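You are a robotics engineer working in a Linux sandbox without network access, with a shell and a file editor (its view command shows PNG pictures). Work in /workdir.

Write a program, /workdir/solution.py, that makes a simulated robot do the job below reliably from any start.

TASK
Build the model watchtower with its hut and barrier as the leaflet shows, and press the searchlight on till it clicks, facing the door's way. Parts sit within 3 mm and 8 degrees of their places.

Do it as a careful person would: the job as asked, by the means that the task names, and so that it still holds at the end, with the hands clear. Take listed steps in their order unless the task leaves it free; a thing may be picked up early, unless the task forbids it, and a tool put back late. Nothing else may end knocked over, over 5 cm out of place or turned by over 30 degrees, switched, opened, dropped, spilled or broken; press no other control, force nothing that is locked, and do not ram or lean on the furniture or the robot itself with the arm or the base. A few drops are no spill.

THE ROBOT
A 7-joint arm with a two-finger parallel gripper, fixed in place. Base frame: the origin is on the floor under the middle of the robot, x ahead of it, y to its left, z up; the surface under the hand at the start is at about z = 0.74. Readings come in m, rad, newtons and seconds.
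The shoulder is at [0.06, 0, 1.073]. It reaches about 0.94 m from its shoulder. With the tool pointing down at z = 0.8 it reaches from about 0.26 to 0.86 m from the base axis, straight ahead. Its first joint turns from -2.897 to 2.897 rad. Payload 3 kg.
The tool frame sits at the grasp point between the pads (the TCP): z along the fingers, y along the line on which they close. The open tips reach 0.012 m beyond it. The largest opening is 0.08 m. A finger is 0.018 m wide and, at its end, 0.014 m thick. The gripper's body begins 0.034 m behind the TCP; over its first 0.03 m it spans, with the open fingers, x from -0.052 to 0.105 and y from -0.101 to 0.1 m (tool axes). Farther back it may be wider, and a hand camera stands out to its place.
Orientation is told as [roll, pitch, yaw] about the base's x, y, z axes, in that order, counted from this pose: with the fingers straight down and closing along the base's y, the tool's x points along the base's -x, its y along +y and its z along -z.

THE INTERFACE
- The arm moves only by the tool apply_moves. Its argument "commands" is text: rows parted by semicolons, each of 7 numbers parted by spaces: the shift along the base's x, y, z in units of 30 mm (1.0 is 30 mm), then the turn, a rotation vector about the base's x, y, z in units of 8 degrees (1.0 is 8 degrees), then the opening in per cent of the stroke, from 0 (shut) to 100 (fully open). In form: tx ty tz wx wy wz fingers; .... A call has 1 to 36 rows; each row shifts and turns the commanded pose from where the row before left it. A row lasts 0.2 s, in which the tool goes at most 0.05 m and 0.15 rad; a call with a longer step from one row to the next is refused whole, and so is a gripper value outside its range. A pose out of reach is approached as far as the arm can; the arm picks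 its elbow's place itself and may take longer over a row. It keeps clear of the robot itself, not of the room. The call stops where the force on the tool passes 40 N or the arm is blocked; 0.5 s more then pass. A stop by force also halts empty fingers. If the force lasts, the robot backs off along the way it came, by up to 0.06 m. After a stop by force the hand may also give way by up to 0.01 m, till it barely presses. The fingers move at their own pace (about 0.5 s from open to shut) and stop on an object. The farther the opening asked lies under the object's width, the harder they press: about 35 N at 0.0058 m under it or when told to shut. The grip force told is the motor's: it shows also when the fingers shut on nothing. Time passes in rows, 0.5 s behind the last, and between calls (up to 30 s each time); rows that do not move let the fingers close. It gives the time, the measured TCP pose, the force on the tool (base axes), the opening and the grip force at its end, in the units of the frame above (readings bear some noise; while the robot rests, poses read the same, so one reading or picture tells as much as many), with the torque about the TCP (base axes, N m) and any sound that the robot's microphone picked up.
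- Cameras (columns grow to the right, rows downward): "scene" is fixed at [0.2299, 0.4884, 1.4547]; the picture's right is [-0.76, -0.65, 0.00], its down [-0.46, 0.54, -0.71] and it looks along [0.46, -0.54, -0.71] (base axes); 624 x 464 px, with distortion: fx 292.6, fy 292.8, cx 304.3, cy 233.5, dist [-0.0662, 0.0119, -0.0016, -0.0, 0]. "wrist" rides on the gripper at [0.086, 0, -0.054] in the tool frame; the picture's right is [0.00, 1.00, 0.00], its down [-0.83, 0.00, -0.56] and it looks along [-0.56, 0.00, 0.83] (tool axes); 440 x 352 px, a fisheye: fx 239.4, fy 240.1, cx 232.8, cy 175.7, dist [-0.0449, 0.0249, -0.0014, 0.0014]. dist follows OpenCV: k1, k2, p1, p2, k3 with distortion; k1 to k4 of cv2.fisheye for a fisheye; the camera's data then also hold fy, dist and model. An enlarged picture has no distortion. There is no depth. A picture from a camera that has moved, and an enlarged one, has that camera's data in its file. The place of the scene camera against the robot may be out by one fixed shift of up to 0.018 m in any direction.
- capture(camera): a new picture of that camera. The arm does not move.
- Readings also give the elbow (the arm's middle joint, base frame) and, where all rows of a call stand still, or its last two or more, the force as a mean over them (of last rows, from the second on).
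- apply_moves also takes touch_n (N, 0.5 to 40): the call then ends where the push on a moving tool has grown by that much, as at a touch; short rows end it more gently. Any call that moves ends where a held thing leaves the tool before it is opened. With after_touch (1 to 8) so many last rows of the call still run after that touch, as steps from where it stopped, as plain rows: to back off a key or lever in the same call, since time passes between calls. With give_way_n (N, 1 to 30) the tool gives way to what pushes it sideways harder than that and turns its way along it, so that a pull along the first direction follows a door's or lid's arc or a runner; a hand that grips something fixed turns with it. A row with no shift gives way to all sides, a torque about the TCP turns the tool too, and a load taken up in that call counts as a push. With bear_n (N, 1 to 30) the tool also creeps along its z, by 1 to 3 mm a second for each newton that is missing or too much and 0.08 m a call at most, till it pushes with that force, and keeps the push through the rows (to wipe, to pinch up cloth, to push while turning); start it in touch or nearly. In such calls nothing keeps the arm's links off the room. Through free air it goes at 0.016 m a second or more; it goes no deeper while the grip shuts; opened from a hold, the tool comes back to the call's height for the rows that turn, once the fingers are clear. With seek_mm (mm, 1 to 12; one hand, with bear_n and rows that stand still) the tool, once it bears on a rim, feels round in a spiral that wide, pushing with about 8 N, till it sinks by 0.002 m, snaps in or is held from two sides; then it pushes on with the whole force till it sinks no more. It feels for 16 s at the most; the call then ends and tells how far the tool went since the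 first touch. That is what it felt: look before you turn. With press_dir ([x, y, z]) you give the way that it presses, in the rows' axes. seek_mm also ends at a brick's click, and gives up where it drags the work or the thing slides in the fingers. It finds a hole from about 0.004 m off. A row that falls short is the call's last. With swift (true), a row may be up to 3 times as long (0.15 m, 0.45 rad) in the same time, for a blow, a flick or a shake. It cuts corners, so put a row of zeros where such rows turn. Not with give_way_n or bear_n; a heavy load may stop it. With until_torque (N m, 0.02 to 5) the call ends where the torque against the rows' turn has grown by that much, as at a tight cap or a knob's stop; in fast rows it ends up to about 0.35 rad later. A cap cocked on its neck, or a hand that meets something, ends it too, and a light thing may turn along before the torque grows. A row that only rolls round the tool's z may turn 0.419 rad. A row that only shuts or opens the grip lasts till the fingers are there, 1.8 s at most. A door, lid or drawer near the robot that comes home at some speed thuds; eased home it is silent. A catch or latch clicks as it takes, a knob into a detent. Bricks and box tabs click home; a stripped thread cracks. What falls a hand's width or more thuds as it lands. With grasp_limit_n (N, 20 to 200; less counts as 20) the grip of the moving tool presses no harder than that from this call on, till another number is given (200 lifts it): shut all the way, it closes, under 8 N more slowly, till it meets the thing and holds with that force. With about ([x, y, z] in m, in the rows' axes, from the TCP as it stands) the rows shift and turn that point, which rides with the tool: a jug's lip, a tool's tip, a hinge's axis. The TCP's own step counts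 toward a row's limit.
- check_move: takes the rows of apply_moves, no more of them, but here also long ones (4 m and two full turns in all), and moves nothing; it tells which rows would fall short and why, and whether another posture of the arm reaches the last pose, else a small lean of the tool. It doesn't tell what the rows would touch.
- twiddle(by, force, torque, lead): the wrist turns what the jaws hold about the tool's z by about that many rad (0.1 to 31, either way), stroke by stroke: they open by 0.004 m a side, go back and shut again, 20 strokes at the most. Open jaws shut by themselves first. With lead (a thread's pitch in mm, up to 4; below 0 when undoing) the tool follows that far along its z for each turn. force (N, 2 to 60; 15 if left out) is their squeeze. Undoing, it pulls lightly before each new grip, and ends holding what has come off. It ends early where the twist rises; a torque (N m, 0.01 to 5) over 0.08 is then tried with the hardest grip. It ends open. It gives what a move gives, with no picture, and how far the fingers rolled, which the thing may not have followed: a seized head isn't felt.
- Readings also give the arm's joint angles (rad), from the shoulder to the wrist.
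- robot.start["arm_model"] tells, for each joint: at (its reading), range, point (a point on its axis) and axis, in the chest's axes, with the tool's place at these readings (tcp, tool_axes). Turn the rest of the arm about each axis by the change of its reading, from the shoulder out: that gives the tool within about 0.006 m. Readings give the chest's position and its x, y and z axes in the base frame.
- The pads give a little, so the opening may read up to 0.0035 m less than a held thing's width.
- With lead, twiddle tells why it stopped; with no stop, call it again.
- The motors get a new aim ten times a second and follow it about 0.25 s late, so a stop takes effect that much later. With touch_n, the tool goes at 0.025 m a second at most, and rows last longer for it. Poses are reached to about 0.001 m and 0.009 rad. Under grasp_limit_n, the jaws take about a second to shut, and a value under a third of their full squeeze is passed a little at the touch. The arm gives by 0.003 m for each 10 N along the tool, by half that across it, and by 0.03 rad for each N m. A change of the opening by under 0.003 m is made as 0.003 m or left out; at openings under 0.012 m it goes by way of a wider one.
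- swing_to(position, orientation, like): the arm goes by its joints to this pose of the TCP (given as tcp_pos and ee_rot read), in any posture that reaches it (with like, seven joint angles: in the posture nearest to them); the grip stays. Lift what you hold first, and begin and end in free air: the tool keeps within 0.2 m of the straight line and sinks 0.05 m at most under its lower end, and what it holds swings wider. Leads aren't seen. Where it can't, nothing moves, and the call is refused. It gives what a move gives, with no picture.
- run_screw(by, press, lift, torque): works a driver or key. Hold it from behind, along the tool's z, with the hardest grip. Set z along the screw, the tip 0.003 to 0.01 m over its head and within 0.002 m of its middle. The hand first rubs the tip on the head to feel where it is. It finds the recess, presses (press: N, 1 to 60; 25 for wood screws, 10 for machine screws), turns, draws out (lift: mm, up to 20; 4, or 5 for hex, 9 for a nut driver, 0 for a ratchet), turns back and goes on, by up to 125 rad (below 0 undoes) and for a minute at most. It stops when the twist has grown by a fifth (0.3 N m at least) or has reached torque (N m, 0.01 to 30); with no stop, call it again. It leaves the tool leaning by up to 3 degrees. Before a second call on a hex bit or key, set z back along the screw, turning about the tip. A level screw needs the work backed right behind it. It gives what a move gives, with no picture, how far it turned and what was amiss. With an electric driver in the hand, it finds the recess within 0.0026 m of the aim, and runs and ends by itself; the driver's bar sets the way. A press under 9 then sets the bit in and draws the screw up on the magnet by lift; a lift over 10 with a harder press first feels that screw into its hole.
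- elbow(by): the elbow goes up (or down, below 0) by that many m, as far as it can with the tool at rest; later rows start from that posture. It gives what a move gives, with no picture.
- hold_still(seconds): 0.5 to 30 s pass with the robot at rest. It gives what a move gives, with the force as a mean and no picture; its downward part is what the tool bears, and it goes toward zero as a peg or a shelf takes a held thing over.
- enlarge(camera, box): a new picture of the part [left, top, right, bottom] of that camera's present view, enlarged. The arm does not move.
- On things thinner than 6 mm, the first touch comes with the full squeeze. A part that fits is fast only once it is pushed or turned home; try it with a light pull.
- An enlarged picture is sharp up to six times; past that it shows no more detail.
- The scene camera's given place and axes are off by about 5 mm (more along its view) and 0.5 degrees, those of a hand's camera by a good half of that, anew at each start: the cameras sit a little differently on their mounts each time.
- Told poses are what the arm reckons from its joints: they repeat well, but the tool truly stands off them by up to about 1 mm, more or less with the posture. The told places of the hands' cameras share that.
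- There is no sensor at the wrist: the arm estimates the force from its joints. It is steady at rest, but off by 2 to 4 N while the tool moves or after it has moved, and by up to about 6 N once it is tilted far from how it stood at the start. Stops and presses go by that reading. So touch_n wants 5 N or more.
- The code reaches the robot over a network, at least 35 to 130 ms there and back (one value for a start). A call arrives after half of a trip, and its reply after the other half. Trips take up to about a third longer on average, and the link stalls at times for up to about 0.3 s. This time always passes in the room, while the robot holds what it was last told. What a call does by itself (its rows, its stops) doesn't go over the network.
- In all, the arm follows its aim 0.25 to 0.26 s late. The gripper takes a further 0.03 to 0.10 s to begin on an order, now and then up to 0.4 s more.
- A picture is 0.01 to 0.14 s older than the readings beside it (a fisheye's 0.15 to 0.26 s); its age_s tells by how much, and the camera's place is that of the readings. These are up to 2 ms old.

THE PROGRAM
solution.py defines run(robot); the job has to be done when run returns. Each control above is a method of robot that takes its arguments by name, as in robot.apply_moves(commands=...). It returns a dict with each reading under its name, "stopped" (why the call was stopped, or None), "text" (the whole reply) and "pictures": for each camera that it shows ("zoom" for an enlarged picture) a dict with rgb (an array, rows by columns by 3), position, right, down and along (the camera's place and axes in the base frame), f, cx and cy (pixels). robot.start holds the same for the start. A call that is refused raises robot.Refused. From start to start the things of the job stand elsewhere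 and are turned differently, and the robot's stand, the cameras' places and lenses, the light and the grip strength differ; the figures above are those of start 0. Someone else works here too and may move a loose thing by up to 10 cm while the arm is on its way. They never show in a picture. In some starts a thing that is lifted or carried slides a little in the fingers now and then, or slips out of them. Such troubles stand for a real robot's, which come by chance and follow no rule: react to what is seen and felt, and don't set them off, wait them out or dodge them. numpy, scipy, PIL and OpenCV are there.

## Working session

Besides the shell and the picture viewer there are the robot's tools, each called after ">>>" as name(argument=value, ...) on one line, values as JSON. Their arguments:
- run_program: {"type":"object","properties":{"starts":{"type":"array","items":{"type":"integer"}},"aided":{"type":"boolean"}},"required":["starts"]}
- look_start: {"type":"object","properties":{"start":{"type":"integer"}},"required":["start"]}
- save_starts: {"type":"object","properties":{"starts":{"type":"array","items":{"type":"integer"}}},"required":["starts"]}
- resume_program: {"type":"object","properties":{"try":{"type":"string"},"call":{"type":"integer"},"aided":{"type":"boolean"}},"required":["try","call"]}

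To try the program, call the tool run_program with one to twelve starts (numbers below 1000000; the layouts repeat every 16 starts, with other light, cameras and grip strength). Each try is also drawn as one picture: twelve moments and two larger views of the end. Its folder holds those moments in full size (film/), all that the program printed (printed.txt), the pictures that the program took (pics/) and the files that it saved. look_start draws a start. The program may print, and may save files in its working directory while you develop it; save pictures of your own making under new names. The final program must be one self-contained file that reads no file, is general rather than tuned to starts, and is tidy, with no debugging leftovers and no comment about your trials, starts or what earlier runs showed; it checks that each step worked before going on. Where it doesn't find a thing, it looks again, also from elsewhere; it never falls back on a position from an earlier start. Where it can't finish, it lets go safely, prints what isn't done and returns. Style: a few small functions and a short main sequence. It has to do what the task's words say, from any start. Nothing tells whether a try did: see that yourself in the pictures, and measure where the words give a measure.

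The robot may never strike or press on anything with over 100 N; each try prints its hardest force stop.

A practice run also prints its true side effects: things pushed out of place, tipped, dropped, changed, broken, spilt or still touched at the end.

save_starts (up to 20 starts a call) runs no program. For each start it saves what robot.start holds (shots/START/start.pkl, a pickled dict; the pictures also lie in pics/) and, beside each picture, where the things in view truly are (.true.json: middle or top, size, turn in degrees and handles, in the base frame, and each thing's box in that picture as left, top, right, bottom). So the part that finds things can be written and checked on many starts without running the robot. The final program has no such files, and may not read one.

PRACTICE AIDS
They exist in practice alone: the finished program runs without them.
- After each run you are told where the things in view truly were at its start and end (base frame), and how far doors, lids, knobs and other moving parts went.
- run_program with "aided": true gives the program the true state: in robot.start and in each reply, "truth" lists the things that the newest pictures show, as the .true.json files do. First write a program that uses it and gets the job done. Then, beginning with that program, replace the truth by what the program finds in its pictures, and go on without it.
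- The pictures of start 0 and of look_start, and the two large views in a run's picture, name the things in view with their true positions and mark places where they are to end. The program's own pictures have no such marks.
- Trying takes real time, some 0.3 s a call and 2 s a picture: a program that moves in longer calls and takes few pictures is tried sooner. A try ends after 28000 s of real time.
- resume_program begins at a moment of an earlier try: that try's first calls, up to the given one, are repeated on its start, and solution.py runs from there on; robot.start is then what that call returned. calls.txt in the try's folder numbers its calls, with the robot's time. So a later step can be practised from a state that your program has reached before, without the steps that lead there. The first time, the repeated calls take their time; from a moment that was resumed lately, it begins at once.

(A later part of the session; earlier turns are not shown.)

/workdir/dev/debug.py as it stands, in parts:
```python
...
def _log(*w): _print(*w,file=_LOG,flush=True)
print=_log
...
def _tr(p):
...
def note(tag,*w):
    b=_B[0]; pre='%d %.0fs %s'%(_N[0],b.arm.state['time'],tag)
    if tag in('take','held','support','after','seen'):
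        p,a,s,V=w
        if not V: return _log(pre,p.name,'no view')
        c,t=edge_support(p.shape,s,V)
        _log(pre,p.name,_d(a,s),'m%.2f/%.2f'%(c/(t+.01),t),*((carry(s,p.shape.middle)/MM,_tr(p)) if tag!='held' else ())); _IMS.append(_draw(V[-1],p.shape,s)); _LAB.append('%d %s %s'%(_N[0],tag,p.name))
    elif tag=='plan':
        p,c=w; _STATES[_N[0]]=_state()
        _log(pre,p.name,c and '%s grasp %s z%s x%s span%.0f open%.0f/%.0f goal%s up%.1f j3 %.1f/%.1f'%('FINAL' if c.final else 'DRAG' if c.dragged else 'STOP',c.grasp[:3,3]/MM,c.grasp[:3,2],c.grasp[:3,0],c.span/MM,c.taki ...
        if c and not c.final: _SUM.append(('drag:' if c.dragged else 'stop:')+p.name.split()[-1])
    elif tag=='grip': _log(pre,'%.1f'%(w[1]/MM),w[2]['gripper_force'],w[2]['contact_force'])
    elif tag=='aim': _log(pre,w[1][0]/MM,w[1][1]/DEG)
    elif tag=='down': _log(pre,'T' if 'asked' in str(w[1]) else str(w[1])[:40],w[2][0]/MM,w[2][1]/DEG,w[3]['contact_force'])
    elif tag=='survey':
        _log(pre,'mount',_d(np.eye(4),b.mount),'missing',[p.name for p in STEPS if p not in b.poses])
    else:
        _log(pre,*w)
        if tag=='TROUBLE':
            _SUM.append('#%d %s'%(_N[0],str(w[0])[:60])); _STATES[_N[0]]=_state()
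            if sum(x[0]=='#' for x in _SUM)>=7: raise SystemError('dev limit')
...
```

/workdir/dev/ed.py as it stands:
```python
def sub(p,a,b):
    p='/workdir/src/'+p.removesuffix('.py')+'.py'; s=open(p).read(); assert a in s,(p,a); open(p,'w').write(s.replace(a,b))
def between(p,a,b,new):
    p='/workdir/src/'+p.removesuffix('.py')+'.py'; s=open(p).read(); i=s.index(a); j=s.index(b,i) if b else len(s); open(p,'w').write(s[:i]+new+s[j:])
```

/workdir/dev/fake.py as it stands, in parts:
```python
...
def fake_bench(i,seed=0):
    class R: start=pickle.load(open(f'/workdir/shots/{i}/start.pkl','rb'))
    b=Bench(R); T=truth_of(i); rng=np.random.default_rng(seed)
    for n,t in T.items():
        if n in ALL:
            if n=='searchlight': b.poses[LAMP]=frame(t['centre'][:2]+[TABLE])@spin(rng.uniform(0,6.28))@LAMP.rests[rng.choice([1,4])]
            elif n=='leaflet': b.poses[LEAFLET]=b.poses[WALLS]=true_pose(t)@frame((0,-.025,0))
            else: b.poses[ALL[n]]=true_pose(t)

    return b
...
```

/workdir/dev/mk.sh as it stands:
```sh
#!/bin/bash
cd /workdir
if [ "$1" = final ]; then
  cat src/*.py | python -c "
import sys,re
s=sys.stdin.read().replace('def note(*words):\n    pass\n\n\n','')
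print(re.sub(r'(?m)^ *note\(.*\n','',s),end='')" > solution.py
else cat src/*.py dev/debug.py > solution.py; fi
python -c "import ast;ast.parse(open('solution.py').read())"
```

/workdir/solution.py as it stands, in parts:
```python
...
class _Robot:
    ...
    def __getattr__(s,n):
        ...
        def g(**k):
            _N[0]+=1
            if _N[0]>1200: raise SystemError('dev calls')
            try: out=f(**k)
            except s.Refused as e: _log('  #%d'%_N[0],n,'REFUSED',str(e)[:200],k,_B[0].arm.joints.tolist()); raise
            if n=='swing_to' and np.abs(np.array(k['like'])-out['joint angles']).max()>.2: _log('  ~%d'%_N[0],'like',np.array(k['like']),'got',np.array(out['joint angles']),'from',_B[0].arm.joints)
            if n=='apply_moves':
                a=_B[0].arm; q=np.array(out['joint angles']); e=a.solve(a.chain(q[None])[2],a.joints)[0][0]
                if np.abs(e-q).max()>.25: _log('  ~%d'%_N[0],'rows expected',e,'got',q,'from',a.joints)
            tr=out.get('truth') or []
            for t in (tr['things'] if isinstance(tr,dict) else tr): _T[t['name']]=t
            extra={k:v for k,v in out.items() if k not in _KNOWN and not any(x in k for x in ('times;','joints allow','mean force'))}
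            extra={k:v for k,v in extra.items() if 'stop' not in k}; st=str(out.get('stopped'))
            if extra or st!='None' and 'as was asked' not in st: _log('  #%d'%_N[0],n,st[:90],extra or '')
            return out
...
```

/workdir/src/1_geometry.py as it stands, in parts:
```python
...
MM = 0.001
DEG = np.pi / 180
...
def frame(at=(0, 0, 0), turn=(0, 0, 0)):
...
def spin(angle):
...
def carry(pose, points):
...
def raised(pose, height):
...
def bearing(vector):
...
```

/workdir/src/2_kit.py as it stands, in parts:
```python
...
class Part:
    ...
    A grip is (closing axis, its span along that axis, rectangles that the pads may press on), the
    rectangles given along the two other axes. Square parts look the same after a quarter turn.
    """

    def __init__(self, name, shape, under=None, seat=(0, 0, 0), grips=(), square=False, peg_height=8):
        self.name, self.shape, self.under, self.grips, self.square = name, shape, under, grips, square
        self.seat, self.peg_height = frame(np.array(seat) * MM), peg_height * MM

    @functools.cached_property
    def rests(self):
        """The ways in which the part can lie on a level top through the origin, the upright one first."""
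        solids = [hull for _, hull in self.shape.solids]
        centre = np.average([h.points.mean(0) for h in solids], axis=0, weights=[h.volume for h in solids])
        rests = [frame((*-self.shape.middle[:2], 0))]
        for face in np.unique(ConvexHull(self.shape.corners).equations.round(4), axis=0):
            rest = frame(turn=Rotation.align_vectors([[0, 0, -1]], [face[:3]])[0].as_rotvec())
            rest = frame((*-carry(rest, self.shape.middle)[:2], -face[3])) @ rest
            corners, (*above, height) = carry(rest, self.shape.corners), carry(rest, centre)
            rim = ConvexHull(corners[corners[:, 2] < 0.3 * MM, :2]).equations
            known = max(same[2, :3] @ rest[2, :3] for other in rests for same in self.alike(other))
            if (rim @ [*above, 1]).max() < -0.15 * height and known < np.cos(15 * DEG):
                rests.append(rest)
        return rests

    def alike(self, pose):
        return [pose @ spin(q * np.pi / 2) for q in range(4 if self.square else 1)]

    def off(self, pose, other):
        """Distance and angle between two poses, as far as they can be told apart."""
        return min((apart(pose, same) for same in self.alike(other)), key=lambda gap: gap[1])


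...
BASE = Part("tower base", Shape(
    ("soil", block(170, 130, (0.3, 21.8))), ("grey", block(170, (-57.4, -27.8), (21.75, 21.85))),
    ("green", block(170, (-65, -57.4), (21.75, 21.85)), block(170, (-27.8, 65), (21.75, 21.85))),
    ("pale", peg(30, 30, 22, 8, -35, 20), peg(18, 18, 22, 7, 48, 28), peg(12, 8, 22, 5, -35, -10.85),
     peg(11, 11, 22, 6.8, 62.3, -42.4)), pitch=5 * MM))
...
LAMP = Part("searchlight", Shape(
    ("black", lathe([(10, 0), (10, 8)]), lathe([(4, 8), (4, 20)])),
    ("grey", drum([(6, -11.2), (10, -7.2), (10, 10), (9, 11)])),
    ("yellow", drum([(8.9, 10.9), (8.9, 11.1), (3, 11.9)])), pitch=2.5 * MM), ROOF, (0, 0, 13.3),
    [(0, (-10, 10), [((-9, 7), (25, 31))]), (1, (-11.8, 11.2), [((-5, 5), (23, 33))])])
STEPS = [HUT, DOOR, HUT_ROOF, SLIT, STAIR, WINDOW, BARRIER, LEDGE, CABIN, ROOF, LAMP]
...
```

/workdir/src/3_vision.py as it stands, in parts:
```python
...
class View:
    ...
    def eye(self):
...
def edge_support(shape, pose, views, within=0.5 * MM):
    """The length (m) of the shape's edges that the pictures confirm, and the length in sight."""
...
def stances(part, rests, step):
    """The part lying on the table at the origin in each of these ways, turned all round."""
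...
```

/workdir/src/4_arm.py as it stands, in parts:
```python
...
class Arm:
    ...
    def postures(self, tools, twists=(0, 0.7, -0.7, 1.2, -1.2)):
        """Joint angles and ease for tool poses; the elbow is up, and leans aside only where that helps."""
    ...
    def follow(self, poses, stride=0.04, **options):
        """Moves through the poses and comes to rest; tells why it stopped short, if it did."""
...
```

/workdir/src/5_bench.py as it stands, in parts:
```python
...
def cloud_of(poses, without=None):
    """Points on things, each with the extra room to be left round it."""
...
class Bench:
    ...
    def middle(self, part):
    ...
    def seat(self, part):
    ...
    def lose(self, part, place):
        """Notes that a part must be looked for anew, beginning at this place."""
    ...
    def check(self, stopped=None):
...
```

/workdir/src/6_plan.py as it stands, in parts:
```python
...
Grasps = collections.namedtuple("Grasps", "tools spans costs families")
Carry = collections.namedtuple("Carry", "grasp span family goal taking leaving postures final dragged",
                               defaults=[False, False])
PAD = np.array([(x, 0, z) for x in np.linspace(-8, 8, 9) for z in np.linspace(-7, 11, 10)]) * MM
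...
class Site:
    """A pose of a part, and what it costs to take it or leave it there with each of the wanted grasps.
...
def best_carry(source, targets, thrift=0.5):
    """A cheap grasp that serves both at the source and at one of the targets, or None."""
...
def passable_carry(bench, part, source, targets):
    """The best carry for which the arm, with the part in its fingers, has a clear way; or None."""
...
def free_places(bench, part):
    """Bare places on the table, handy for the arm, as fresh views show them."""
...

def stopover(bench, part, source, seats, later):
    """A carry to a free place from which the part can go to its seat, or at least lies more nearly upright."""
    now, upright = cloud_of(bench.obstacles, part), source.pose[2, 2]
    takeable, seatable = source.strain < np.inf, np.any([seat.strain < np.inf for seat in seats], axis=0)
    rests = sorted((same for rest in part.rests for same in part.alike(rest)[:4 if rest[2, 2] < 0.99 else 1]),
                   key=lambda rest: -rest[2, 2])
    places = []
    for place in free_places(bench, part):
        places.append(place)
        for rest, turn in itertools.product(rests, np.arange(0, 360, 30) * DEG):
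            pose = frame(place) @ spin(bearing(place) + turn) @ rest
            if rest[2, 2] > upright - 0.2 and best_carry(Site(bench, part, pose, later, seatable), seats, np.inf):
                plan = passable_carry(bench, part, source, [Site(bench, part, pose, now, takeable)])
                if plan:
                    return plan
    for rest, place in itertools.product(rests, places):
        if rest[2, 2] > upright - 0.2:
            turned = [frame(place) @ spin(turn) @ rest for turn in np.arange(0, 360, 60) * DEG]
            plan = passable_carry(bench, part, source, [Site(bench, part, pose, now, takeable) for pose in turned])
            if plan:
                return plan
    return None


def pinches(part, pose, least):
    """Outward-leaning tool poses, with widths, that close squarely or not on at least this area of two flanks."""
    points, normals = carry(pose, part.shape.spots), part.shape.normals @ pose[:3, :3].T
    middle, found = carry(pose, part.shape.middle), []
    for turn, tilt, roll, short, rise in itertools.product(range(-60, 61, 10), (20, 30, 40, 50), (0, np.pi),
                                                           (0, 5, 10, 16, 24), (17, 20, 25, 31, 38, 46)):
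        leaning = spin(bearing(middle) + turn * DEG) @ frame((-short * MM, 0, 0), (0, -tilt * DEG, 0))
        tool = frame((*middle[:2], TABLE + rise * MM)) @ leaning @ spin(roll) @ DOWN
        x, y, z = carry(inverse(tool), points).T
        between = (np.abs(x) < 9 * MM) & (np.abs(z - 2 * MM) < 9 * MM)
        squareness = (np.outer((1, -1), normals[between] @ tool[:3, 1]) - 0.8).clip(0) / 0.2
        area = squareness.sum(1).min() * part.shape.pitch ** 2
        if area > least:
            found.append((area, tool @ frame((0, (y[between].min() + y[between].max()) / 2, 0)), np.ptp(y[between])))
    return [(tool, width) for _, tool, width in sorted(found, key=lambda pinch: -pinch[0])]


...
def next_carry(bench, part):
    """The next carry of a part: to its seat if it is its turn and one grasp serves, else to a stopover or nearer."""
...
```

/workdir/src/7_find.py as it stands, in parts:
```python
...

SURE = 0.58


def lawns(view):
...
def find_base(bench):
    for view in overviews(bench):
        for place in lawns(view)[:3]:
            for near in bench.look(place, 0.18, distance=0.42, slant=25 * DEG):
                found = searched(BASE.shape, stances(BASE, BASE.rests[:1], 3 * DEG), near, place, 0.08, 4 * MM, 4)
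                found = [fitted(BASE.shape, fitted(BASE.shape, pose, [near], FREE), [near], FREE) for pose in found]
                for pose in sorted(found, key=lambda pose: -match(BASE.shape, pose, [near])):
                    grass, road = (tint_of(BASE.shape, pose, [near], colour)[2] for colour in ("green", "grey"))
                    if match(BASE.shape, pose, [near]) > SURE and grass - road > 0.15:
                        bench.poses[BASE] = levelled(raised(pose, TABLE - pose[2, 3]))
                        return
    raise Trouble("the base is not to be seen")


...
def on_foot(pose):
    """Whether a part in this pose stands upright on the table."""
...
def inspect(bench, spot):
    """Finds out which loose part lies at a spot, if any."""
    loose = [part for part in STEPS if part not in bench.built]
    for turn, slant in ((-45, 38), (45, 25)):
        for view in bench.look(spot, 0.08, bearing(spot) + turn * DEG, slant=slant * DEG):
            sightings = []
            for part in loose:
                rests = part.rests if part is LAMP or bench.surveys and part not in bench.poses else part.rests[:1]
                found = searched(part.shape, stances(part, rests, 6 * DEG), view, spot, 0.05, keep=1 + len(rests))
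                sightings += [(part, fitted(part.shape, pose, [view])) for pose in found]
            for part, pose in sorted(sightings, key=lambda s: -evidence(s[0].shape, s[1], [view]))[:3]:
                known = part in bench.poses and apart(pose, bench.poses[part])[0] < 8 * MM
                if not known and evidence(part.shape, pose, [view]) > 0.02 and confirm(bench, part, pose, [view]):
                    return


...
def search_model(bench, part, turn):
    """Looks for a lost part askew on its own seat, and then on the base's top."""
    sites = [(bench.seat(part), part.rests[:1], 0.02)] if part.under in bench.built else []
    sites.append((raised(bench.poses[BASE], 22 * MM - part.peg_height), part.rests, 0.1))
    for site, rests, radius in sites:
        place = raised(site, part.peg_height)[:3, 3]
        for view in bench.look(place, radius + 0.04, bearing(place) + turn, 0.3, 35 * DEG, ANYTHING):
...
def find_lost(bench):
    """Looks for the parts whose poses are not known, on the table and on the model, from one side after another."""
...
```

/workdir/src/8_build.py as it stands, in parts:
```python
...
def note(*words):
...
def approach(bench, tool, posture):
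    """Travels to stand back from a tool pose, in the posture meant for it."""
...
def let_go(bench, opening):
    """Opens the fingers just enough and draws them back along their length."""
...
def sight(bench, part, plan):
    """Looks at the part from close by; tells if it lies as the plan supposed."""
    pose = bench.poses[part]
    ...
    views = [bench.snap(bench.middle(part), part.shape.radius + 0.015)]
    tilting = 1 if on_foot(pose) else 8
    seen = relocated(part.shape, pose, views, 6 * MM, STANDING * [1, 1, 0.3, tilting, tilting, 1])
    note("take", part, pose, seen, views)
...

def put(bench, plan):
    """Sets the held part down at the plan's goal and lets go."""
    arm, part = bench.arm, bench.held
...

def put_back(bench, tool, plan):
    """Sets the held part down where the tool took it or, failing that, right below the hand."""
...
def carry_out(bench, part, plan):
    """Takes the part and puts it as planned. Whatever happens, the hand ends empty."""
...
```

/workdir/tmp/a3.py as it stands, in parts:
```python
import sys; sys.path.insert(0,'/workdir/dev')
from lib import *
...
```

```bash
cd /workdir && cat > tmp/e.py <<'E'
import sys; sys.path.insert(0,'/workdir/dev')
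from ed import *
sub('6_plan.py','''"grasp span family goal taking leaving postures final dragged",
                               defaults=[False, False])''','''"grasp span family goal taking leaving postures final dragged tipped",
                               defaults=[False] * 3)''')
between('6_plan.py','def stopover(','def pinches(','''def leanings(part, pose):
    """The part rolled toward upright, the farthest first, and held just over a level top through the origin."""
    rolled = [pose @ frame(turn=axis * angle * DEG) for axis in np.eye(3)[:2] for angle in range(-120, 121, 10)]
    for leaning in sorted(rolled, key=lambda leaning: -leaning[2, 2]):
        if leaning[2, 2] > pose[2, 2] + 0.6 and part is not LAMP:
            corners = carry(leaning, part.shape.corners)
            yield frame((*-corners[:, :2].mean(0), 0.01 - corners[:, 2].min())) @ leaning


def stopover(bench, part, source, seats, later):
    """A carry to a free place from which the part can go to its seat, or at least lies more nearly upright."""
    now, upright = cloud_of(bench.obstacles, part), source.pose[2, 2]
    takeable, seatable = source.strain < np.inf, np.any([seat.strain < np.inf for seat in seats], axis=0)
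    rests = sorted((same for rest in part.rests for same in part.alike(rest)[:4 if rest[2, 2] < 0.99 else 1]),
                   key=lambda rest: -rest[2, 2])
    better = [rest for rest in rests if rest[2, 2] > upright + 0.2]
    level = [rest for rest in rests if abs(rest[2, 2] - upright) <= 0.2]
    places = []
    for place in free_places(bench, part):
        places.append(place)
        for rest, turn in itertools.product(better + level, np.arange(0, 360, 30) * DEG):
            pose = frame(place) @ spin(bearing(place) + turn) @ rest
            if best_carry(Site(bench, part, pose, later, seatable), seats, np.inf):
                plan = passable_carry(bench, part, source, [Site(bench, part, pose, now, takeable)])
                if plan:
                    return plan
    for poses, tipped in ((better, False), (leanings(part, source.pose), True), (level, False)):
        for place, pose in itertools.product(places, poses):
            turned = [frame(place) @ spin(turn) @ pose for turn in np.arange(0, 360, 60) * DEG]
            plan = passable_carry(bench, part, source, [Site(bench, part, goal, now, takeable) for goal in turned])
            if plan:
                return plan._replace(tipped=tipped)
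    return None


''')
sub('8_build.py','''def put_back(''','''def tip_out(bench, plan):
    """Holds the part leaning just over the table and lets it settle on a better side, to be found anew."""
    tool = plan.goal @ bench.grasp
    approach(bench, raised(tool, 0.01), plan.postures[1])
    bench.arm.follow([raised(tool, 0.01), tool], stride=4 * MM, touch_n=10)
    bench.check()
    bench.lose(bench.held, tool[:3, 3])
    let_go(bench, plan.leaving)


def put_back(''')
sub('8_build.py','''        put(bench, plan)
    finally:''','''        (tip_out if plan.tipped else put)(bench, plan)
    finally:''')
s=open('/workdir/dev/debug.py').read()
s=s.replace("'DRAG' if c.dragged else 'STOP'","'DRAG' if c.dragged else 'TIP' if c.tipped else 'STOP'").replace("('drag:' if c.dragged else 'stop:')","('drag:' if c.dragged else 'tip:' if c.tipped else 'stop:')")
open('/workdir/dev/debug.py','w').write(s)
E
python tmp/e.py; grep -n "plan" runs/034_start207/log.txt | cut -c1-70 | head -20; cat > dev/x_tip.py <<'E'

def _overturn(b,part,rest):
    want=rest[2,:3]
    for k in range(3):
        pose=b.poses[part]
        if max(s[2,:3]@want for s in part.alike(pose))>.95: return True
        src=Site(b,part,pose,cloud_of(b.obstacles,part)); now=cloud_of(b.obstacles,part); place=next(free_places(b,part))
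        rolled=[pose@frame(turn=axis*angle*DEG) for axis in np.eye(3)[:2] for angle in range(-120,121,10)]
        for l in sorted(rolled,key=lambda l:-l[2,:3]@want):
            c=carry(l,part.shape.corners); l=frame((*-c[:,:2].mean(0),.01-c[:,2].min()))@l
            plan=passable_carry(b,part,src,[Site(b,part,frame(place)@spin(t*DEG)@l,now,src.strain<np.inf) for t in range(0,360,90)])
            if plan: break
        try:
            sight(b,part,plan); carry_out(b,part,plan._replace(tipped=True))
        except Trouble as t: _log('overturn trouble',t)
        find_lost(b); _log('OVER',_N[0],part.name,want,b.poses[part][2,:3] if part in b.poses else None,_tr(part))
def _right(b,part):
    for k in range(5):
        if b.poses[part][2,2]>.99: _log('RIGHTED',part.name,k); return
        t=_time.process_time(); plan=next_carry(b,part); note('plan',part,plan); _log('plan cpu',_time.process_time()-t)
        b.failures[part,plan.family]+=.5
        try:
            if sight(b,part,plan): carry_out(b,part,plan)
        except Trouble as t: _log('trouble',t)
        find_lost(b); _log('NOW',_N[0],part.name,b.poses[part][2,:3] if part in b.poses else None,_tr(part))
    _log('NOT RIGHTED',part.name)
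def _go(b):
    for part,i in CASES:
        _overturn(b,part,part.rests[i]); _right(b,part)
E
```

```text
1:123 217s plan door stair None cpu58
2:123 217s plan sentry hut FINAL grasp [ 0.  0. 28.] z[ 0.  0. -1.] x[
17:151 273s plan door stair DRAG grasp [ 5.1 -4.8 17. ] z[-0.7  0.3 -0
21:178 325s plan door storey FINAL grasp [ 0.  0. 38.] z[ 0.  0. -1.] 
32:204 367s plan pointed roof FINAL grasp [ 0.   0.  16.5] z[ 0.  0. -
43:222 406s plan slit storey FINAL grasp [ 0.   0.  28.8] z[ 0.3  0.  
53:242 438s plan door stair STOP grasp [ 0.   0.5 18. ] z[ 0.  -0.2 -1
61:263 471s plan door stair FINAL grasp [ 0.  -8.5 18. ] z[-0.   0.5 -
70:285 507s plan window storey FINAL grasp [ 0.   0.  34.3] z[-0.2  0.
80:305 538s plan striped barrier FINAL grasp [ 5.5  0.  21.5] z[-0.6  
90:327 582s plan tower ledge FINAL grasp [ 0.   0.  16.5] z[ 0.  0. -1
100:346 612s plan lookout cabin FINAL grasp [ 0.  0. 24.] z[ 0.  0. -1
110:364 639s plan railed roof FINAL grasp [ 0.   0.  16.5] z[ 0.  0. -
120:384 681s plan searchlight STOP grasp [ 9.  -0.3 38. ] z[-0.6  0.  
129:414 739s plan searchlight FINAL grasp [ 0.  -0.3 27.5] z[-0.2  0. 
```

```bash
cd /workdir && echo "034_start207 263" > dev/resume.txt; dev/mk.sh; cat dev/resume.py dev/x_tip.py >> solution.py; echo "CASES=[(BARRIER,4),(STAIR,1),(LEDGE,2),(BARRIER,1),(STAIR,2),(BARRIER,2),(STAIR,3)]" >> solution.py; sed -i 's/if _N\[0\]>1200/if _N[0]>2500/' solution.py
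```

```text
(no output)
```

>>> resume_program(try="034_start207", call=263, aided=true)

```text
start 207: the program ran to its end; ended at 1898 s after 611 calls; force stops 0; side effects: none; picture: runs/035_start207/film.png
truly, at the start (base frame, m): tower base middle [0.707, 0.252, 0.755], turned -103.0 degrees; door storey middle [0.826, 0.021, 0.77], turned 124.0 degrees; slit storey middle [0.708, 0.512, 0.763], turned 42.0 degrees; window storey middle [0.412, 0.25, 0.766], turned -105.0 degrees; tower ledge middle [0.692, 0.415, 0.751], turned 57.0 degrees; lookout cabin middle [0.538, 0.404, 0.762], turned -130.0 degrees; railed roof middle [0.61, -0.083, 0.752], turned 102.0 degrees; door stair middle [0.697, 0.597, 0.749], turned -154.0 degrees; sentry hut middle [0.48, 0.523, 0.764], turned 115.0 degrees; pointed roof middle [0.492, 0.113, 0.751], turned 178.0 degrees; striped barrier middle [0.562, 0.309, 0.752], turned -157.0 degrees; searchlight middle [0.652, 0.018, 0.75], turned 121.0 degrees
truly, at the end (base frame, m): tower base middle [0.706, 0.252, 0.755], turned -103.0 degrees; door storey middle [0.734, 0.282, 0.792], turned -103.0 degrees; slit storey middle [0.734, 0.282, 0.837], turned -13.0 degrees; window storey middle [0.412, 0.25, 0.766], turned -105.0 degrees; tower ledge middle [0.392, 0.444, 0.751], turned 48.0 degrees; lookout cabin middle [0.538, 0.404, 0.762], turned -130.0 degrees; railed roof middle [0.61, -0.083, 0.752], turned 102.0 degrees; door stair middle [0.7, 0.29, 0.771], turned -103.0 degrees; sentry hut middle [0.722, 0.199, 0.786], turned -103.0 degrees; pointed roof middle [0.722, 0.198, 0.815], turned 167.0 degrees; searchlight middle [0.652, 0.018, 0.75], turned 121.0 degrees; leaflet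 middle [0.922, 0.315, 0.873], turned -91.0 degrees
built 4 ['tip:barrier', 'stop:ledge', 'stop:ledge', 'stop:ledge', 'tip:barrier', 'tip:barrier', 'tip:barrier', 'stop:stair']
```

```bash
cd /workdir && grep "OVER\|NOW\|RIGHT\|rouble\|plan\|#\|Error" runs/035_start207/log.txt | cut -c1-190 | head -90
```

```text
OVER 295 striped barrier [-1.  0.  0.] [-1.  0.  0.] T[532 212 778] y115 t90
304 576s plan striped barrier TIP grasp [-9.2  0.  25.2] z[ 0.8  0.  -0.6] x[-0.6  0.  -0.8] span22 open38/38 goal[498.8 151.7 752.3] up1.0 j3 0.0/0.0 cpu72
plan cpu 59.74863952300001
NOW 332 striped barrier [ 0. -0.  1.] T[516 123 752] y121 t0
RIGHTED striped barrier 1
OVER 363 door stair [1. 0. 0.] [-0. -0.  1.] T[396 423 749] y-19 t0
  #375 apply_moves stopped in row 4: the held thing left the tool; the commanded pose is now the measured one {'heard': 'thud'}
overturn trouble the door stair left the fingers
OVER 384 door stair [1. 0. 0.] [ 0. -1.  0.] T[477 325 752] y-57 t90
OVER 409 door stair [1. 0. 0.] [-0. -1.  0.] T[391 485 752] y-69 t90
409 817s plan door stair FINAL grasp [  0.  -10.   16.5] z[-0.   0.9 -0.5] x[-0.   0.5  0.9] span24 open40/40 goal[705.  287.8 762. ] up1.0 j3 0.0/0.0 cpu132
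plan cpu 2.835251609000011
NOW 429 door stair [0. 0. 1.] T[700 290 771] y-103 t0
RIGHTED door stair 1
OVER 459 tower ledge [-0.  0. -1.] [-0. -0. -1.] T[370 487 752] y-127 t178
462 912s plan tower ledge STOP grasp [ 9.  0. -0.] z[-0.8  0.   0.6] x[-0.6  0.  -0.8] span58 open74/74 goal[399.6 409.5 769.6] up0.0 j3 0.7/0.0 cpu151
plan cpu 7.167044637999993
NOW 485 tower ledge [1. 0. 0.] T[391 402 769] y-153 t90
490 961s plan tower ledge STOP grasp [7.5 0.  7.5] z[-1.   0.   0.2] x[-0.2  0.  -1. ] span58 open74/74 goal[398.7 510.3 769.6] up0.0 j3 0.0/0.0 cpu168
plan cpu 15.39187082700002
NOW 510 tower ledge [1. 0. 0.] T[391 502 769] y-147 t90
514 1011s plan tower ledge STOP grasp [ 9.  0. 18.] z[-0.8  0.  -0.6] x[-0.6  0.   0.8] span58 open74/74 goal[391.9 441.6 740.6] up1.0 j3 -0.7/0.0 cpu172
plan cpu 3.7138383989999966
NOW 536 tower ledge [0. 0. 1.] T[392 444 751] y48 t0
RIGHTED tower ledge 3
OVER 566 striped barrier [0. 1. 0.] [-0.  1. -0.] T[526 230 751] y119 t90
575 1156s plan striped barrier TIP grasp [ 0.  12.8  8.7] z[-0.  -0.9 -0.5] x[-0.  -0.5  0.9] span22 open38/38 goal[496.   89.3 752.6] up1.0 j3 0.0/0.0 cpu250
plan cpu 63.808123110999986
NOW 603 striped barrier [0. 0. 1.] T[508 120 752] y-112 t0
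RIGHTED striped barrier 1
overturn trouble the door stair is not where it was
OVER 633 door stair [ 0.   0.6 -0.8] [-0. -0.  1.] T[700 290 771] y-103 t0
overturn trouble the door stair is not where it was
OVER 663 door stair [ 0.   0.6 -0.8] [-0. -0.  1.] T[700 290 771] y-103 t0
overturn trouble the door stair is not where it was
OVER 693 door stair [ 0.   0.6 -0.8] [-0. -0.  1.] T[700 290 771] y-103 t0
RIGHTED door stair 0
OVER 724 striped barrier [-0.  0. -1.] [-0. -0. -1.] T[522 196 752] y-115 t180
733 1560s plan striped barrier TIP grasp [9.2 0.  3.2] z[-0.5  0.   0.9] x[0.9 0.  0.5] span22 open38/38 goal[518.2 211.7 804.8] up0.5 j3 0.0/0.0 cpu495
plan cpu 64.51706085199999
NOW 760 striped barrier [-0.  1.  0.] T[504 215 751] y-122 t90
769 1683s plan striped barrier TIP grasp [ 0.  12.8  3.2] z[ 0.  -0.9 -0.5] x[-0.   0.5 -0.9] span22 open38/38 goal[499.7  86.7 756.1] up0.9 j3 0.0/0.0 cpu561
plan cpu 59.569280553
NOW 797 striped barrier [0. 0. 1.] T[521 115 752] y-124 t0
RIGHTED striped barrier 2
OVER 828 door stair [ 0. -1.  0.] [-0. -1.  0.] T[531 243 752] y-112 t90
831 1824s plan door stair STOP grasp [ 0.  -8.5  9. ] z[-0.  1. -0.] x[-0.  0.  1.] span24 open40/40 goal[450.8 350.5 748.6] up0.0 j3 0.7/0.7 cpu587
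plan cpu 7.953787528000021
NOW 852 door stair [ 0. -1.  0.] T[452 343 752] y-173 t90
852 1860s plan door stair FINAL grasp [  0.  -10.   16.5] z[-0.   0.9 -0.5] x[-0.   0.5  0.9] span24 open40/40 goal[705.  287.8 762. ] up1.0 j3 0.0/0.0 cpu591
plan cpu 3.1963671089999934
NOW 874 door stair [0. 0. 1.] T[700 290 771] y-103 t0
RIGHTED door stair 2
```

```bash
cd /workdir && grep -n "take door stair" runs/035_start207/log.txt | cut -c1-200; echo "034_start207 204" > dev/resume.txt; dev/mk.sh; cat dev/resume.py dev/x_tip.py >> solution.py; echo "CASES=[(HUT_ROOF,1),(STAIR,1),(STAIR,2),(STAIR,4),(HUT_ROOF,1),(STAIR,2)]" >> solution.py; sed -i 's/if _N\[0\]>1200/if _N[0]>2500/' solution.py
```

```text
10:341 677s take door stair [-0.2  1.5 -0.1] [ 0.   0.  -0.4] m0.81/0.22 [391.7 483.1 749.5] T[390 483 749] y51 t0
13:370 743s take door stair [ 0.9 -0.5 -0. ] [ 0. -0. -0.] m0.80/0.20 [397.4 421.7 749. ] T[396 423 749] y-19 t0
19:391 783s take door stair [-0.7 -0.6 -0. ] [ 0.2 -0.3  0.1] m0.79/0.26 [476.4 323.7 752.1] T[477 325 752] y-57 t90
24:414 825s take door stair [ 0.2  0.1 -0.1] [-0.6  0.6 -0.5] m0.89/0.23 [392.6 484.8 752. ] T[391 485 752] y-69 t90
78:610 1274s take door stair [0. 0. 0.] [0. 0. 0.] m0.00/0.00 [701.1 288.7 771. ] T[700 290 771] y-103 t0
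82:640 1347s take door stair [0. 0. 0.] [0. 0. 0.] m0.00/0.00 [700.5 289.  771.1] T[700 290 771] y-103 t0
86:670 1420s take door stair [0. 0. 0.] [0. 0. 0.] m0.00/0.00 [700.2 289.  771.4] T[700 290 771] y-103 t0
106:805 1775s take door stair [ 1.2 -0.7  0.1] [-0.1 -0.3  0.1] m0.94/0.24 [701.7 288.3 771.2] T[700 290 771] y-103 t0
111:836 1836s take door stair [0.4 0.3 0. ] [ 0.3  0.7 -0.1] m0.84/0.23 [531.7 242.2 752. ] T[531 243 752] y-112 t90
121:858 1871s take door stair [ 0.9  0.  -0.3] [ 0.6  0.1 -0. ] m0.94/0.23 [452.8 341.6 752.2] T[452 343 752] y-173 t90
```

>>> resume_program(try="034_start207", call=204, aided=true)

```text
start 207: the program ran to its end; ended at 624 s after 133 calls; force stops 0; side effects: none; picture: runs/036_start207/film.png
truly, at the start (base frame, m): tower base middle [0.707, 0.252, 0.755], turned -103.0 degrees; door storey middle [0.826, 0.021, 0.77], turned 124.0 degrees; slit storey middle [0.708, 0.512, 0.763], turned 42.0 degrees; window storey middle [0.412, 0.25, 0.766], turned -105.0 degrees; tower ledge middle [0.692, 0.415, 0.751], turned 57.0 degrees; lookout cabin middle [0.538, 0.404, 0.762], turned -130.0 degrees; railed roof middle [0.61, -0.083, 0.752], turned 102.0 degrees; door stair middle [0.697, 0.597, 0.749], turned -154.0 degrees; sentry hut middle [0.48, 0.523, 0.764], turned 115.0 degrees; pointed roof middle [0.492, 0.113, 0.751], turned 178.0 degrees; striped barrier middle [0.562, 0.309, 0.752], turned -157.0 degrees; searchlight middle [0.652, 0.018, 0.75], turned 121.0 degrees
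truly, at the end (base frame, m): tower base middle [0.706, 0.252, 0.755], turned -103.0 degrees; door storey middle [0.734, 0.281, 0.792], turned -103.0 degrees; slit storey middle [0.708, 0.512, 0.763], turned 42.0 degrees; window storey middle [0.412, 0.25, 0.766], turned -105.0 degrees; tower ledge middle [0.692, 0.415, 0.751], turned 57.0 degrees; lookout cabin middle [0.538, 0.404, 0.762], turned -130.0 degrees; railed roof middle [0.61, -0.083, 0.752], turned 102.0 degrees; door stair middle [0.657, 0.555, 0.749], turned 178.0 degrees; sentry hut middle [0.722, 0.199, 0.786], turned -103.0 degrees; pointed roof middle [0.388, 0.487, 0.761], turned 87.0 degrees; striped barrier middle [0.562, 0.309, 0.752], turned -157.0 degrees; searchlight middle [0.652, 0.018, 0.75], turned 121.0 degrees; leaflet middle [0.922, 0.315, 0.873], turned -91.0 degrees
built 2 ['EXC e 1876, in _overturn\n    pose=b.poses[part]\n         ~~~~~~~^^^^^^\nKeyError: <<run_path>.Part object at 0x7fc5858576f0>\n']
```

```bash
cd /workdir && grep "OVER\|NOW\|RIGHT\|rouble\|plan\|#\|Error" runs/036_start207/log.txt | cut -c1-190 | head -90
```

```text
OVER 337 pointed roof [ 0.5  0.  -0.8] None T[388 487 761] y87 t90
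KeyError: <<run_path>.Part object at 0x7fc5858576f0>
```

```bash
cd /workdir && grep -n "rests" src/*.py | grep -v "^src/2_kit" | cut -c1-170; cat > tmp/e.py <<'E'
import sys; sys.path.insert(0,'/workdir/dev')
from ed import *
between('2_kit.py','''    @functools.cached_property
    def rests(self):''','    def alike(','''    @functools.cache
    def rests(self, firmness=0.15):
        """The ways in which the part lies this firmly on a level top through the origin, the upright one first."""
        solids = [hull for _, hull in self.shape.solids]
        centre = np.average([h.points.mean(0) for h in solids], axis=0, weights=[h.volume for h in solids])
        found, rests = [], [self.upright]
        for face in np.unique(ConvexHull(self.shape.corners).equations.round(4), axis=0):
            rest = frame(turn=Rotation.align_vectors([[0, 0, -1]], [face[:3]])[0].as_rotvec())
            rest = frame((*-carry(rest, self.shape.middle)[:2], -face[3])) @ rest
            corners, (*above, height) = carry(rest, self.shape.corners), carry(rest, centre)
            rim = ConvexHull(corners[corners[:, 2] < 0.3 * MM, :2]).equations
            found.append((-(rim @ [*above, 1]).max() / height, rest))
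        for margin, rest in sorted(found, key=lambda way: -way[0]):
            known = max(same[2, :3] @ rest[2, :3] for other in rests for same in self.alike(other))
            if margin > firmness and known < np.cos(15 * DEG):
                rests.append(rest)
        return rests

''')
sub('2_kit.py','''        self.seat, self.peg_height = frame(np.array(seat) * MM), peg_height * MM
''','''        self.seat, self.peg_height = frame(np.array(seat) * MM), peg_height * MM
        self.upright = frame((*-shape.middle[:2], 0))
''')
sub('6_plan.py','for rest in part.rests for same','for rest in part.rests() for same')
sub('7_find.py','SURE = 0.58\n','SURE = 0.58\nSHAKY = -0.02  # the least firmness with which a part that has fallen may lie\n')
sub('7_find.py','stances(BASE, BASE.rests[:1], 3 * DEG)','stances(BASE, [BASE.upright], 3 * DEG)')
sub('7_find.py','''                rests = part.rests if part is LAMP or bench.surveys and part not in bench.poses else part.rests[:1]
''','''                fallen = bench.surveys and part not in bench.poses
                rests = part.rests(SHAKY) if fallen else part.rests() if part is LAMP else [part.upright]
''')
sub('7_find.py','[(bench.seat(part), part.rests[:1], 0.02)]','[(bench.seat(part), [part.upright], 0.02)]')
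sub('7_find.py','part.peg_height), part.rests, 0.1))','part.peg_height), part.rests(SHAKY), 0.1))')
sub('8_build.py','''    """Looks at the part from close by; tells if it lies as the plan supposed."""''','''    """Looks at the part from close by; tells if, as far as can be seen, it lies as the plan supposed."""''')
sub('8_build.py','''    tilting = 1 if on_foot(pose) else 8
''','''    if edge_support(part.shape, pose, views)[1] < 0.04:
        return True
    tilting = 1 if on_foot(pose) else 8
''')
E
python tmp/e.py; sed -i 's/LAMP.rests\[/LAMP.rests()[/' dev/fake.py; sed -i 's/part\.rests\b/part.rests()/g' dev/g1.py dev/g2.py; cat > tmp/a3.py <<'E'
import sys; sys.path.insert(0,'/workdir/dev')
from lib import *
for part in STEPS: print(part.name,len(part.rests()),*[r[2,:3] for r in part.rests(SHAKY)])
E
OMP_NUM_THREADS=1 python tmp/a3.py
```

```text
src/3_vision.py:236:def stances(part, rests, step):
src/3_vision.py:238:    return [spin(angle) @ raised(rest, TABLE) for rest in rests
src/6_plan.py:171:    rests = sorted((same for rest in part.rests for same in part.alike(rest)[:4 if rest[2, 2] < 0.99 else 1]),
src/6_plan.py:173:    better = [rest for rest in rests if rest[2, 2] > upright + 0.2]
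src/6_plan.py:174:    level = [rest for rest in rests if abs(rest[2, 2] - upright) <= 0.2]
src/7_find.py:33:                found = searched(BASE.shape, stances(BASE, BASE.rests[:1], 3 * DEG), near, place, 0.08, 4 * MM, 4)
src/7_find.py:120:                rests = part.rests if part is LAMP or bench.surveys and part not in bench.poses else part.rests[:1]
src/7_find.py:121:                found = searched(part.shape, stances(part, rests, 6 * DEG), view, spot, 0.05, keep=1 + len(rests))
src/7_find.py:178:    sites = [(bench.seat(part), part.rests[:1], 0.02)] if part.under in bench.built else []
src/7_find.py:179:    sites.append((raised(bench.poses[BASE], 22 * MM - part.peg_height), part.rests, 0.1))
src/7_find.py:180:    for site, rests, radius in sites:
src/7_find.py:183:            lying = [raised(stance, place[2] - TABLE) for stance in stances(part, rests, 8 * DEG)]
sentry hut 6 [0. 0. 1.] [0. 1. 0.] [ 0. -1.  0.] [1. 0. 0.] [-1.  0.  0.] [-0.  0. -1.] [ 0.   -0.59 -0.81] [ 0.59  0.   -0.81] [-0.59  0.   -0.81] [ 0.    0.59 -0.81]
door storey 6 [0. 0. 1.] [0. 1. 0.] [ 0. -1.  0.] [1. 0. 0.] [-1.  0.  0.] [-0.  0. -1.] [ 0.   -0.69 -0.73] [-0.69  0.   -0.73] [ 0.69  0.   -0.73] [ 0.    0.69 -0.73]
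pointed roof 2 [0. 0. 1.] [ 0.54  0.   -0.84] [1. 0. 0.]
slit storey 4 [0. 0. 1.] [1. 0. 0.] [-0.  0. -1.] [ 0.69  0.   -0.73]
door stair 5 [0. 0. 1.] [ 0.   0.6 -0.8] [ 0. -1.  0.] [1. 0. 0.] [-1.  0.  0.]
window storey 3 [0. 0. 1.] [1. 0. 0.] [-0.  0. -1.] [ 0.69  0.   -0.73]
striped barrier 5 [0. 0. 1.] [-1.  0.  0.] [0. 1. 0.] [ 0. -1.  0.] [-0.  0. -1.] [0.99 0.   0.16]
tower ledge 3 [0. 0. 1.] [-0.  0. -1.] [1. 0. 0.]
lookout cabin 3 [0. 0. 1.] [1. 0. 0.] [-0.  0. -1.] [ 0.51  0.   -0.86]
railed roof 3 [0. 0. 1.] [-0.  0. -1.] [1. 0. 0.] [-0.96  0.   -0.29]
searchlight 5 [0. 0. 1.] [1. 0. 0.] [-1.  0.  0.] [ 0.01 -1.    0.05] [-0.08  0.99  0.08] [-0.7  -0.7   0.08] [ 0.7  -0.7   0.08] [0.69 0.71 0.15] [-0.69  0.71  0.15] [-0.45 -0.89  0.1 ] [ 0.45 -0.89  0.1 ] [-0.16  0.   -0.99] [ 0.16  0.   -0.99]
```

```bash
cd /workdir && sed -i 's/part.rests\[i\]/part.rests()[i]/' dev/x_tip.py; dev/mk.sh; cat dev/resume.py dev/x_tip.py >> solution.py; echo "CASES=[(HUT_ROOF,1),(STAIR,3),(STAIR,1),(STAIR,4),(HUT_ROOF,1),(STAIR,1)]" >> solution.py; sed -i 's/if _N\[0\]>1200/if _N[0]>2500/' solution.py
```

```text
(no output)
```

>>> resume_program(try="034_start207", call=204, aided=true)

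```text
start 207: the program ran to its end; ended at 1691 s after 547 calls; force stops 0; side effects: none; picture: runs/037_start207/film.png
truly, at the start (base frame, m): tower base middle [0.707, 0.252, 0.755], turned -103.0 degrees; door storey middle [0.826, 0.021, 0.77], turned 124.0 degrees; slit storey middle [0.708, 0.512, 0.763], turned 42.0 degrees; window storey middle [0.412, 0.25, 0.766], turned -105.0 degrees; tower ledge middle [0.692, 0.415, 0.751], turned 57.0 degrees; lookout cabin middle [0.538, 0.404, 0.762], turned -130.0 degrees; railed roof middle [0.61, -0.083, 0.752], turned 102.0 degrees; door stair middle [0.697, 0.597, 0.749], turned -154.0 degrees; sentry hut middle [0.48, 0.523, 0.764], turned 115.0 degrees; pointed roof middle [0.492, 0.113, 0.751], turned 178.0 degrees; striped barrier middle [0.562, 0.309, 0.752], turned -157.0 degrees; searchlight middle [0.652, 0.018, 0.75], turned 121.0 degrees
truly, at the end (base frame, m): tower base middle [0.706, 0.252, 0.755], turned -103.0 degrees; door storey middle [0.734, 0.281, 0.792], turned -103.0 degrees; slit storey middle [0.708, 0.512, 0.763], turned 42.0 degrees; window storey middle [0.412, 0.25, 0.766], turned -105.0 degrees; tower ledge middle [0.692, 0.415, 0.751], turned 57.0 degrees; lookout cabin middle [0.538, 0.404, 0.762], turned -130.0 degrees; railed roof middle [0.61, -0.083, 0.752], turned 102.0 degrees; door stair middle [0.523, 0.139, 0.749], turned -96.0 degrees; sentry hut middle [0.722, 0.199, 0.786], turned -103.0 degrees; pointed roof middle [0.376, 0.424, 0.751], turned -34.0 degrees; striped barrier middle [0.562, 0.309, 0.752], turned -157.0 degrees; searchlight middle [0.652, 0.018, 0.75], turned 121.0 degrees
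built 2 ['tip:roof', 'tip:stair', 'tip:stair', 'tip:stair', 'tip:roof', 'tip:stair']
```

```bash
cd /workdir && grep "OVER\|NOW\|RIGHT\|rouble\|s plan\|#\|Error" runs/037_start207/log.txt | cut -c1-170 | head -90
```

```text
OVER 238 pointed roof [ 0.5  0.  -0.8] [ 0.5 -0.  -0.9] T[374 482 750] y88 t148
247 470s plan pointed roof TIP grasp [10.5  0.  -1.5] z[-1.  0. -0.] x[ 0. -0. -1.] span42 open58/58 goal[394.7 405.8 766.9] up0.7 j3 0.0/0.0 cpu55
NOW 276 pointed roof [-0.  0.  1.] T[393 419 751] y107 t0
RIGHTED pointed roof 1
OVER 303 door stair [1. 0. 0.] [-0. -0.  1.] T[502 121 749] y-168 t0
OVER 331 door stair [1. 0. 0.] [-0. -0.  1.] T[526 188 749] y118 t0
OVER 362 door stair [1. 0. 0.] [1. 0. 0.] T[518 112 752] y-169 t90
371 767s plan door stair TIP grasp [ 9.  -4.   7.5] z[-0.6  0.  -0.8] x[ 0.8 -0.  -0.6] span24 open40/40 goal[535.5 179.6 752.6] up1.0 j3 0.0/0.0 cpu180
NOW 398 door stair [0. 0. 1.] T[534 177 749] y-127 t0
RIGHTED door stair 1
OVER 428 door stair [ 0.   0.6 -0.8] [-0.   0.6 -0.8] T[494 130 745] y141 t143
438 942s plan door stair TIP grasp [ 0.   6.5 -1.5] z[-0.  -0.9  0.3] x[0.  0.3 0.9] span24 open40/40 goal[527.4 176.  763.5] up0.6 j3 0.0/0.0 cpu257
NOW 468 door stair [-0. -0.  1.] T[528 176 749] y122 t0
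RIGHTED door stair 1
OVER 497 door stair [-1.  0.  0.] [-0. -0.  1.] T[486 121 749] y19 t0
OVER 525 door stair [-1.  0.  0.] [-0. -0.  1.] T[554 125 749] y-88 t0
OVER 555 door stair [-1.  0.  0.] [-1.  0. -0.] T[524 169 752] y31 t90
564 1251s plan door stair TIP grasp [-10.5  -4.    6. ] z[ 0.6  0.  -0.8] x[-0.8  0.  -0.6] span24 open40/40 goal[528.8 118.9 752.7] up1.0 j3 0.0/0.0 cpu381
NOW 593 door stair [-0. -0.  1.] T[533 114 749] y118 t0
RIGHTED door stair 1
  #607 apply_moves stopped in row 3: the held thing left the tool; the commanded pose is now the measured one 
overturn trouble the pointed roof left the fingers
OVER 618 pointed roof [ 0.5  0.  -0.8] [-0. -0.  1.] T[334 378 751] y64 t0
OVER 649 pointed roof [ 0.5  0.  -0.8] [ 0.5 -0.  -0.9] T[380 516 750] y116 t148
658 1453s plan pointed roof TIP grasp [10.5  0.   7.5] z[-0.9  0.   0.5] x[0.5 0.  0.9] span42 open58/58 goal[387.4 439.4 766.8] up0.7 j3 1.2/0.0 cpu425
NOW 685 pointed roof [ 0. -0.  1.] T[376 424 751] y-34 t0
RIGHTED pointed roof 1
OVER 715 door stair [ 0.   0.6 -0.8] [-0.   0.6 -0.8] T[536 172 745] y28 t143
724 1616s plan door stair TIP grasp [ 0.   6.5 -1.5] z[-0.  -0.9  0.3] x[0.  0.3 0.9] span24 open40/40 goal[515.8 127.7 763.5] up0.6 j3 0.0/0.0 cpu506
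NOW 751 door stair [-0. -0.  1.] T[523 139 749] y-96 t0
RIGHTED door stair 1
```

```bash
cd /workdir && rm -rf runs/032_* runs/035_* runs/036_* runs/037_* runs/027_*; dev/mk.sh; df -h /workdir | tail -1
```

```text
/dev/vda        252G  2.3G   79G   3% /
```

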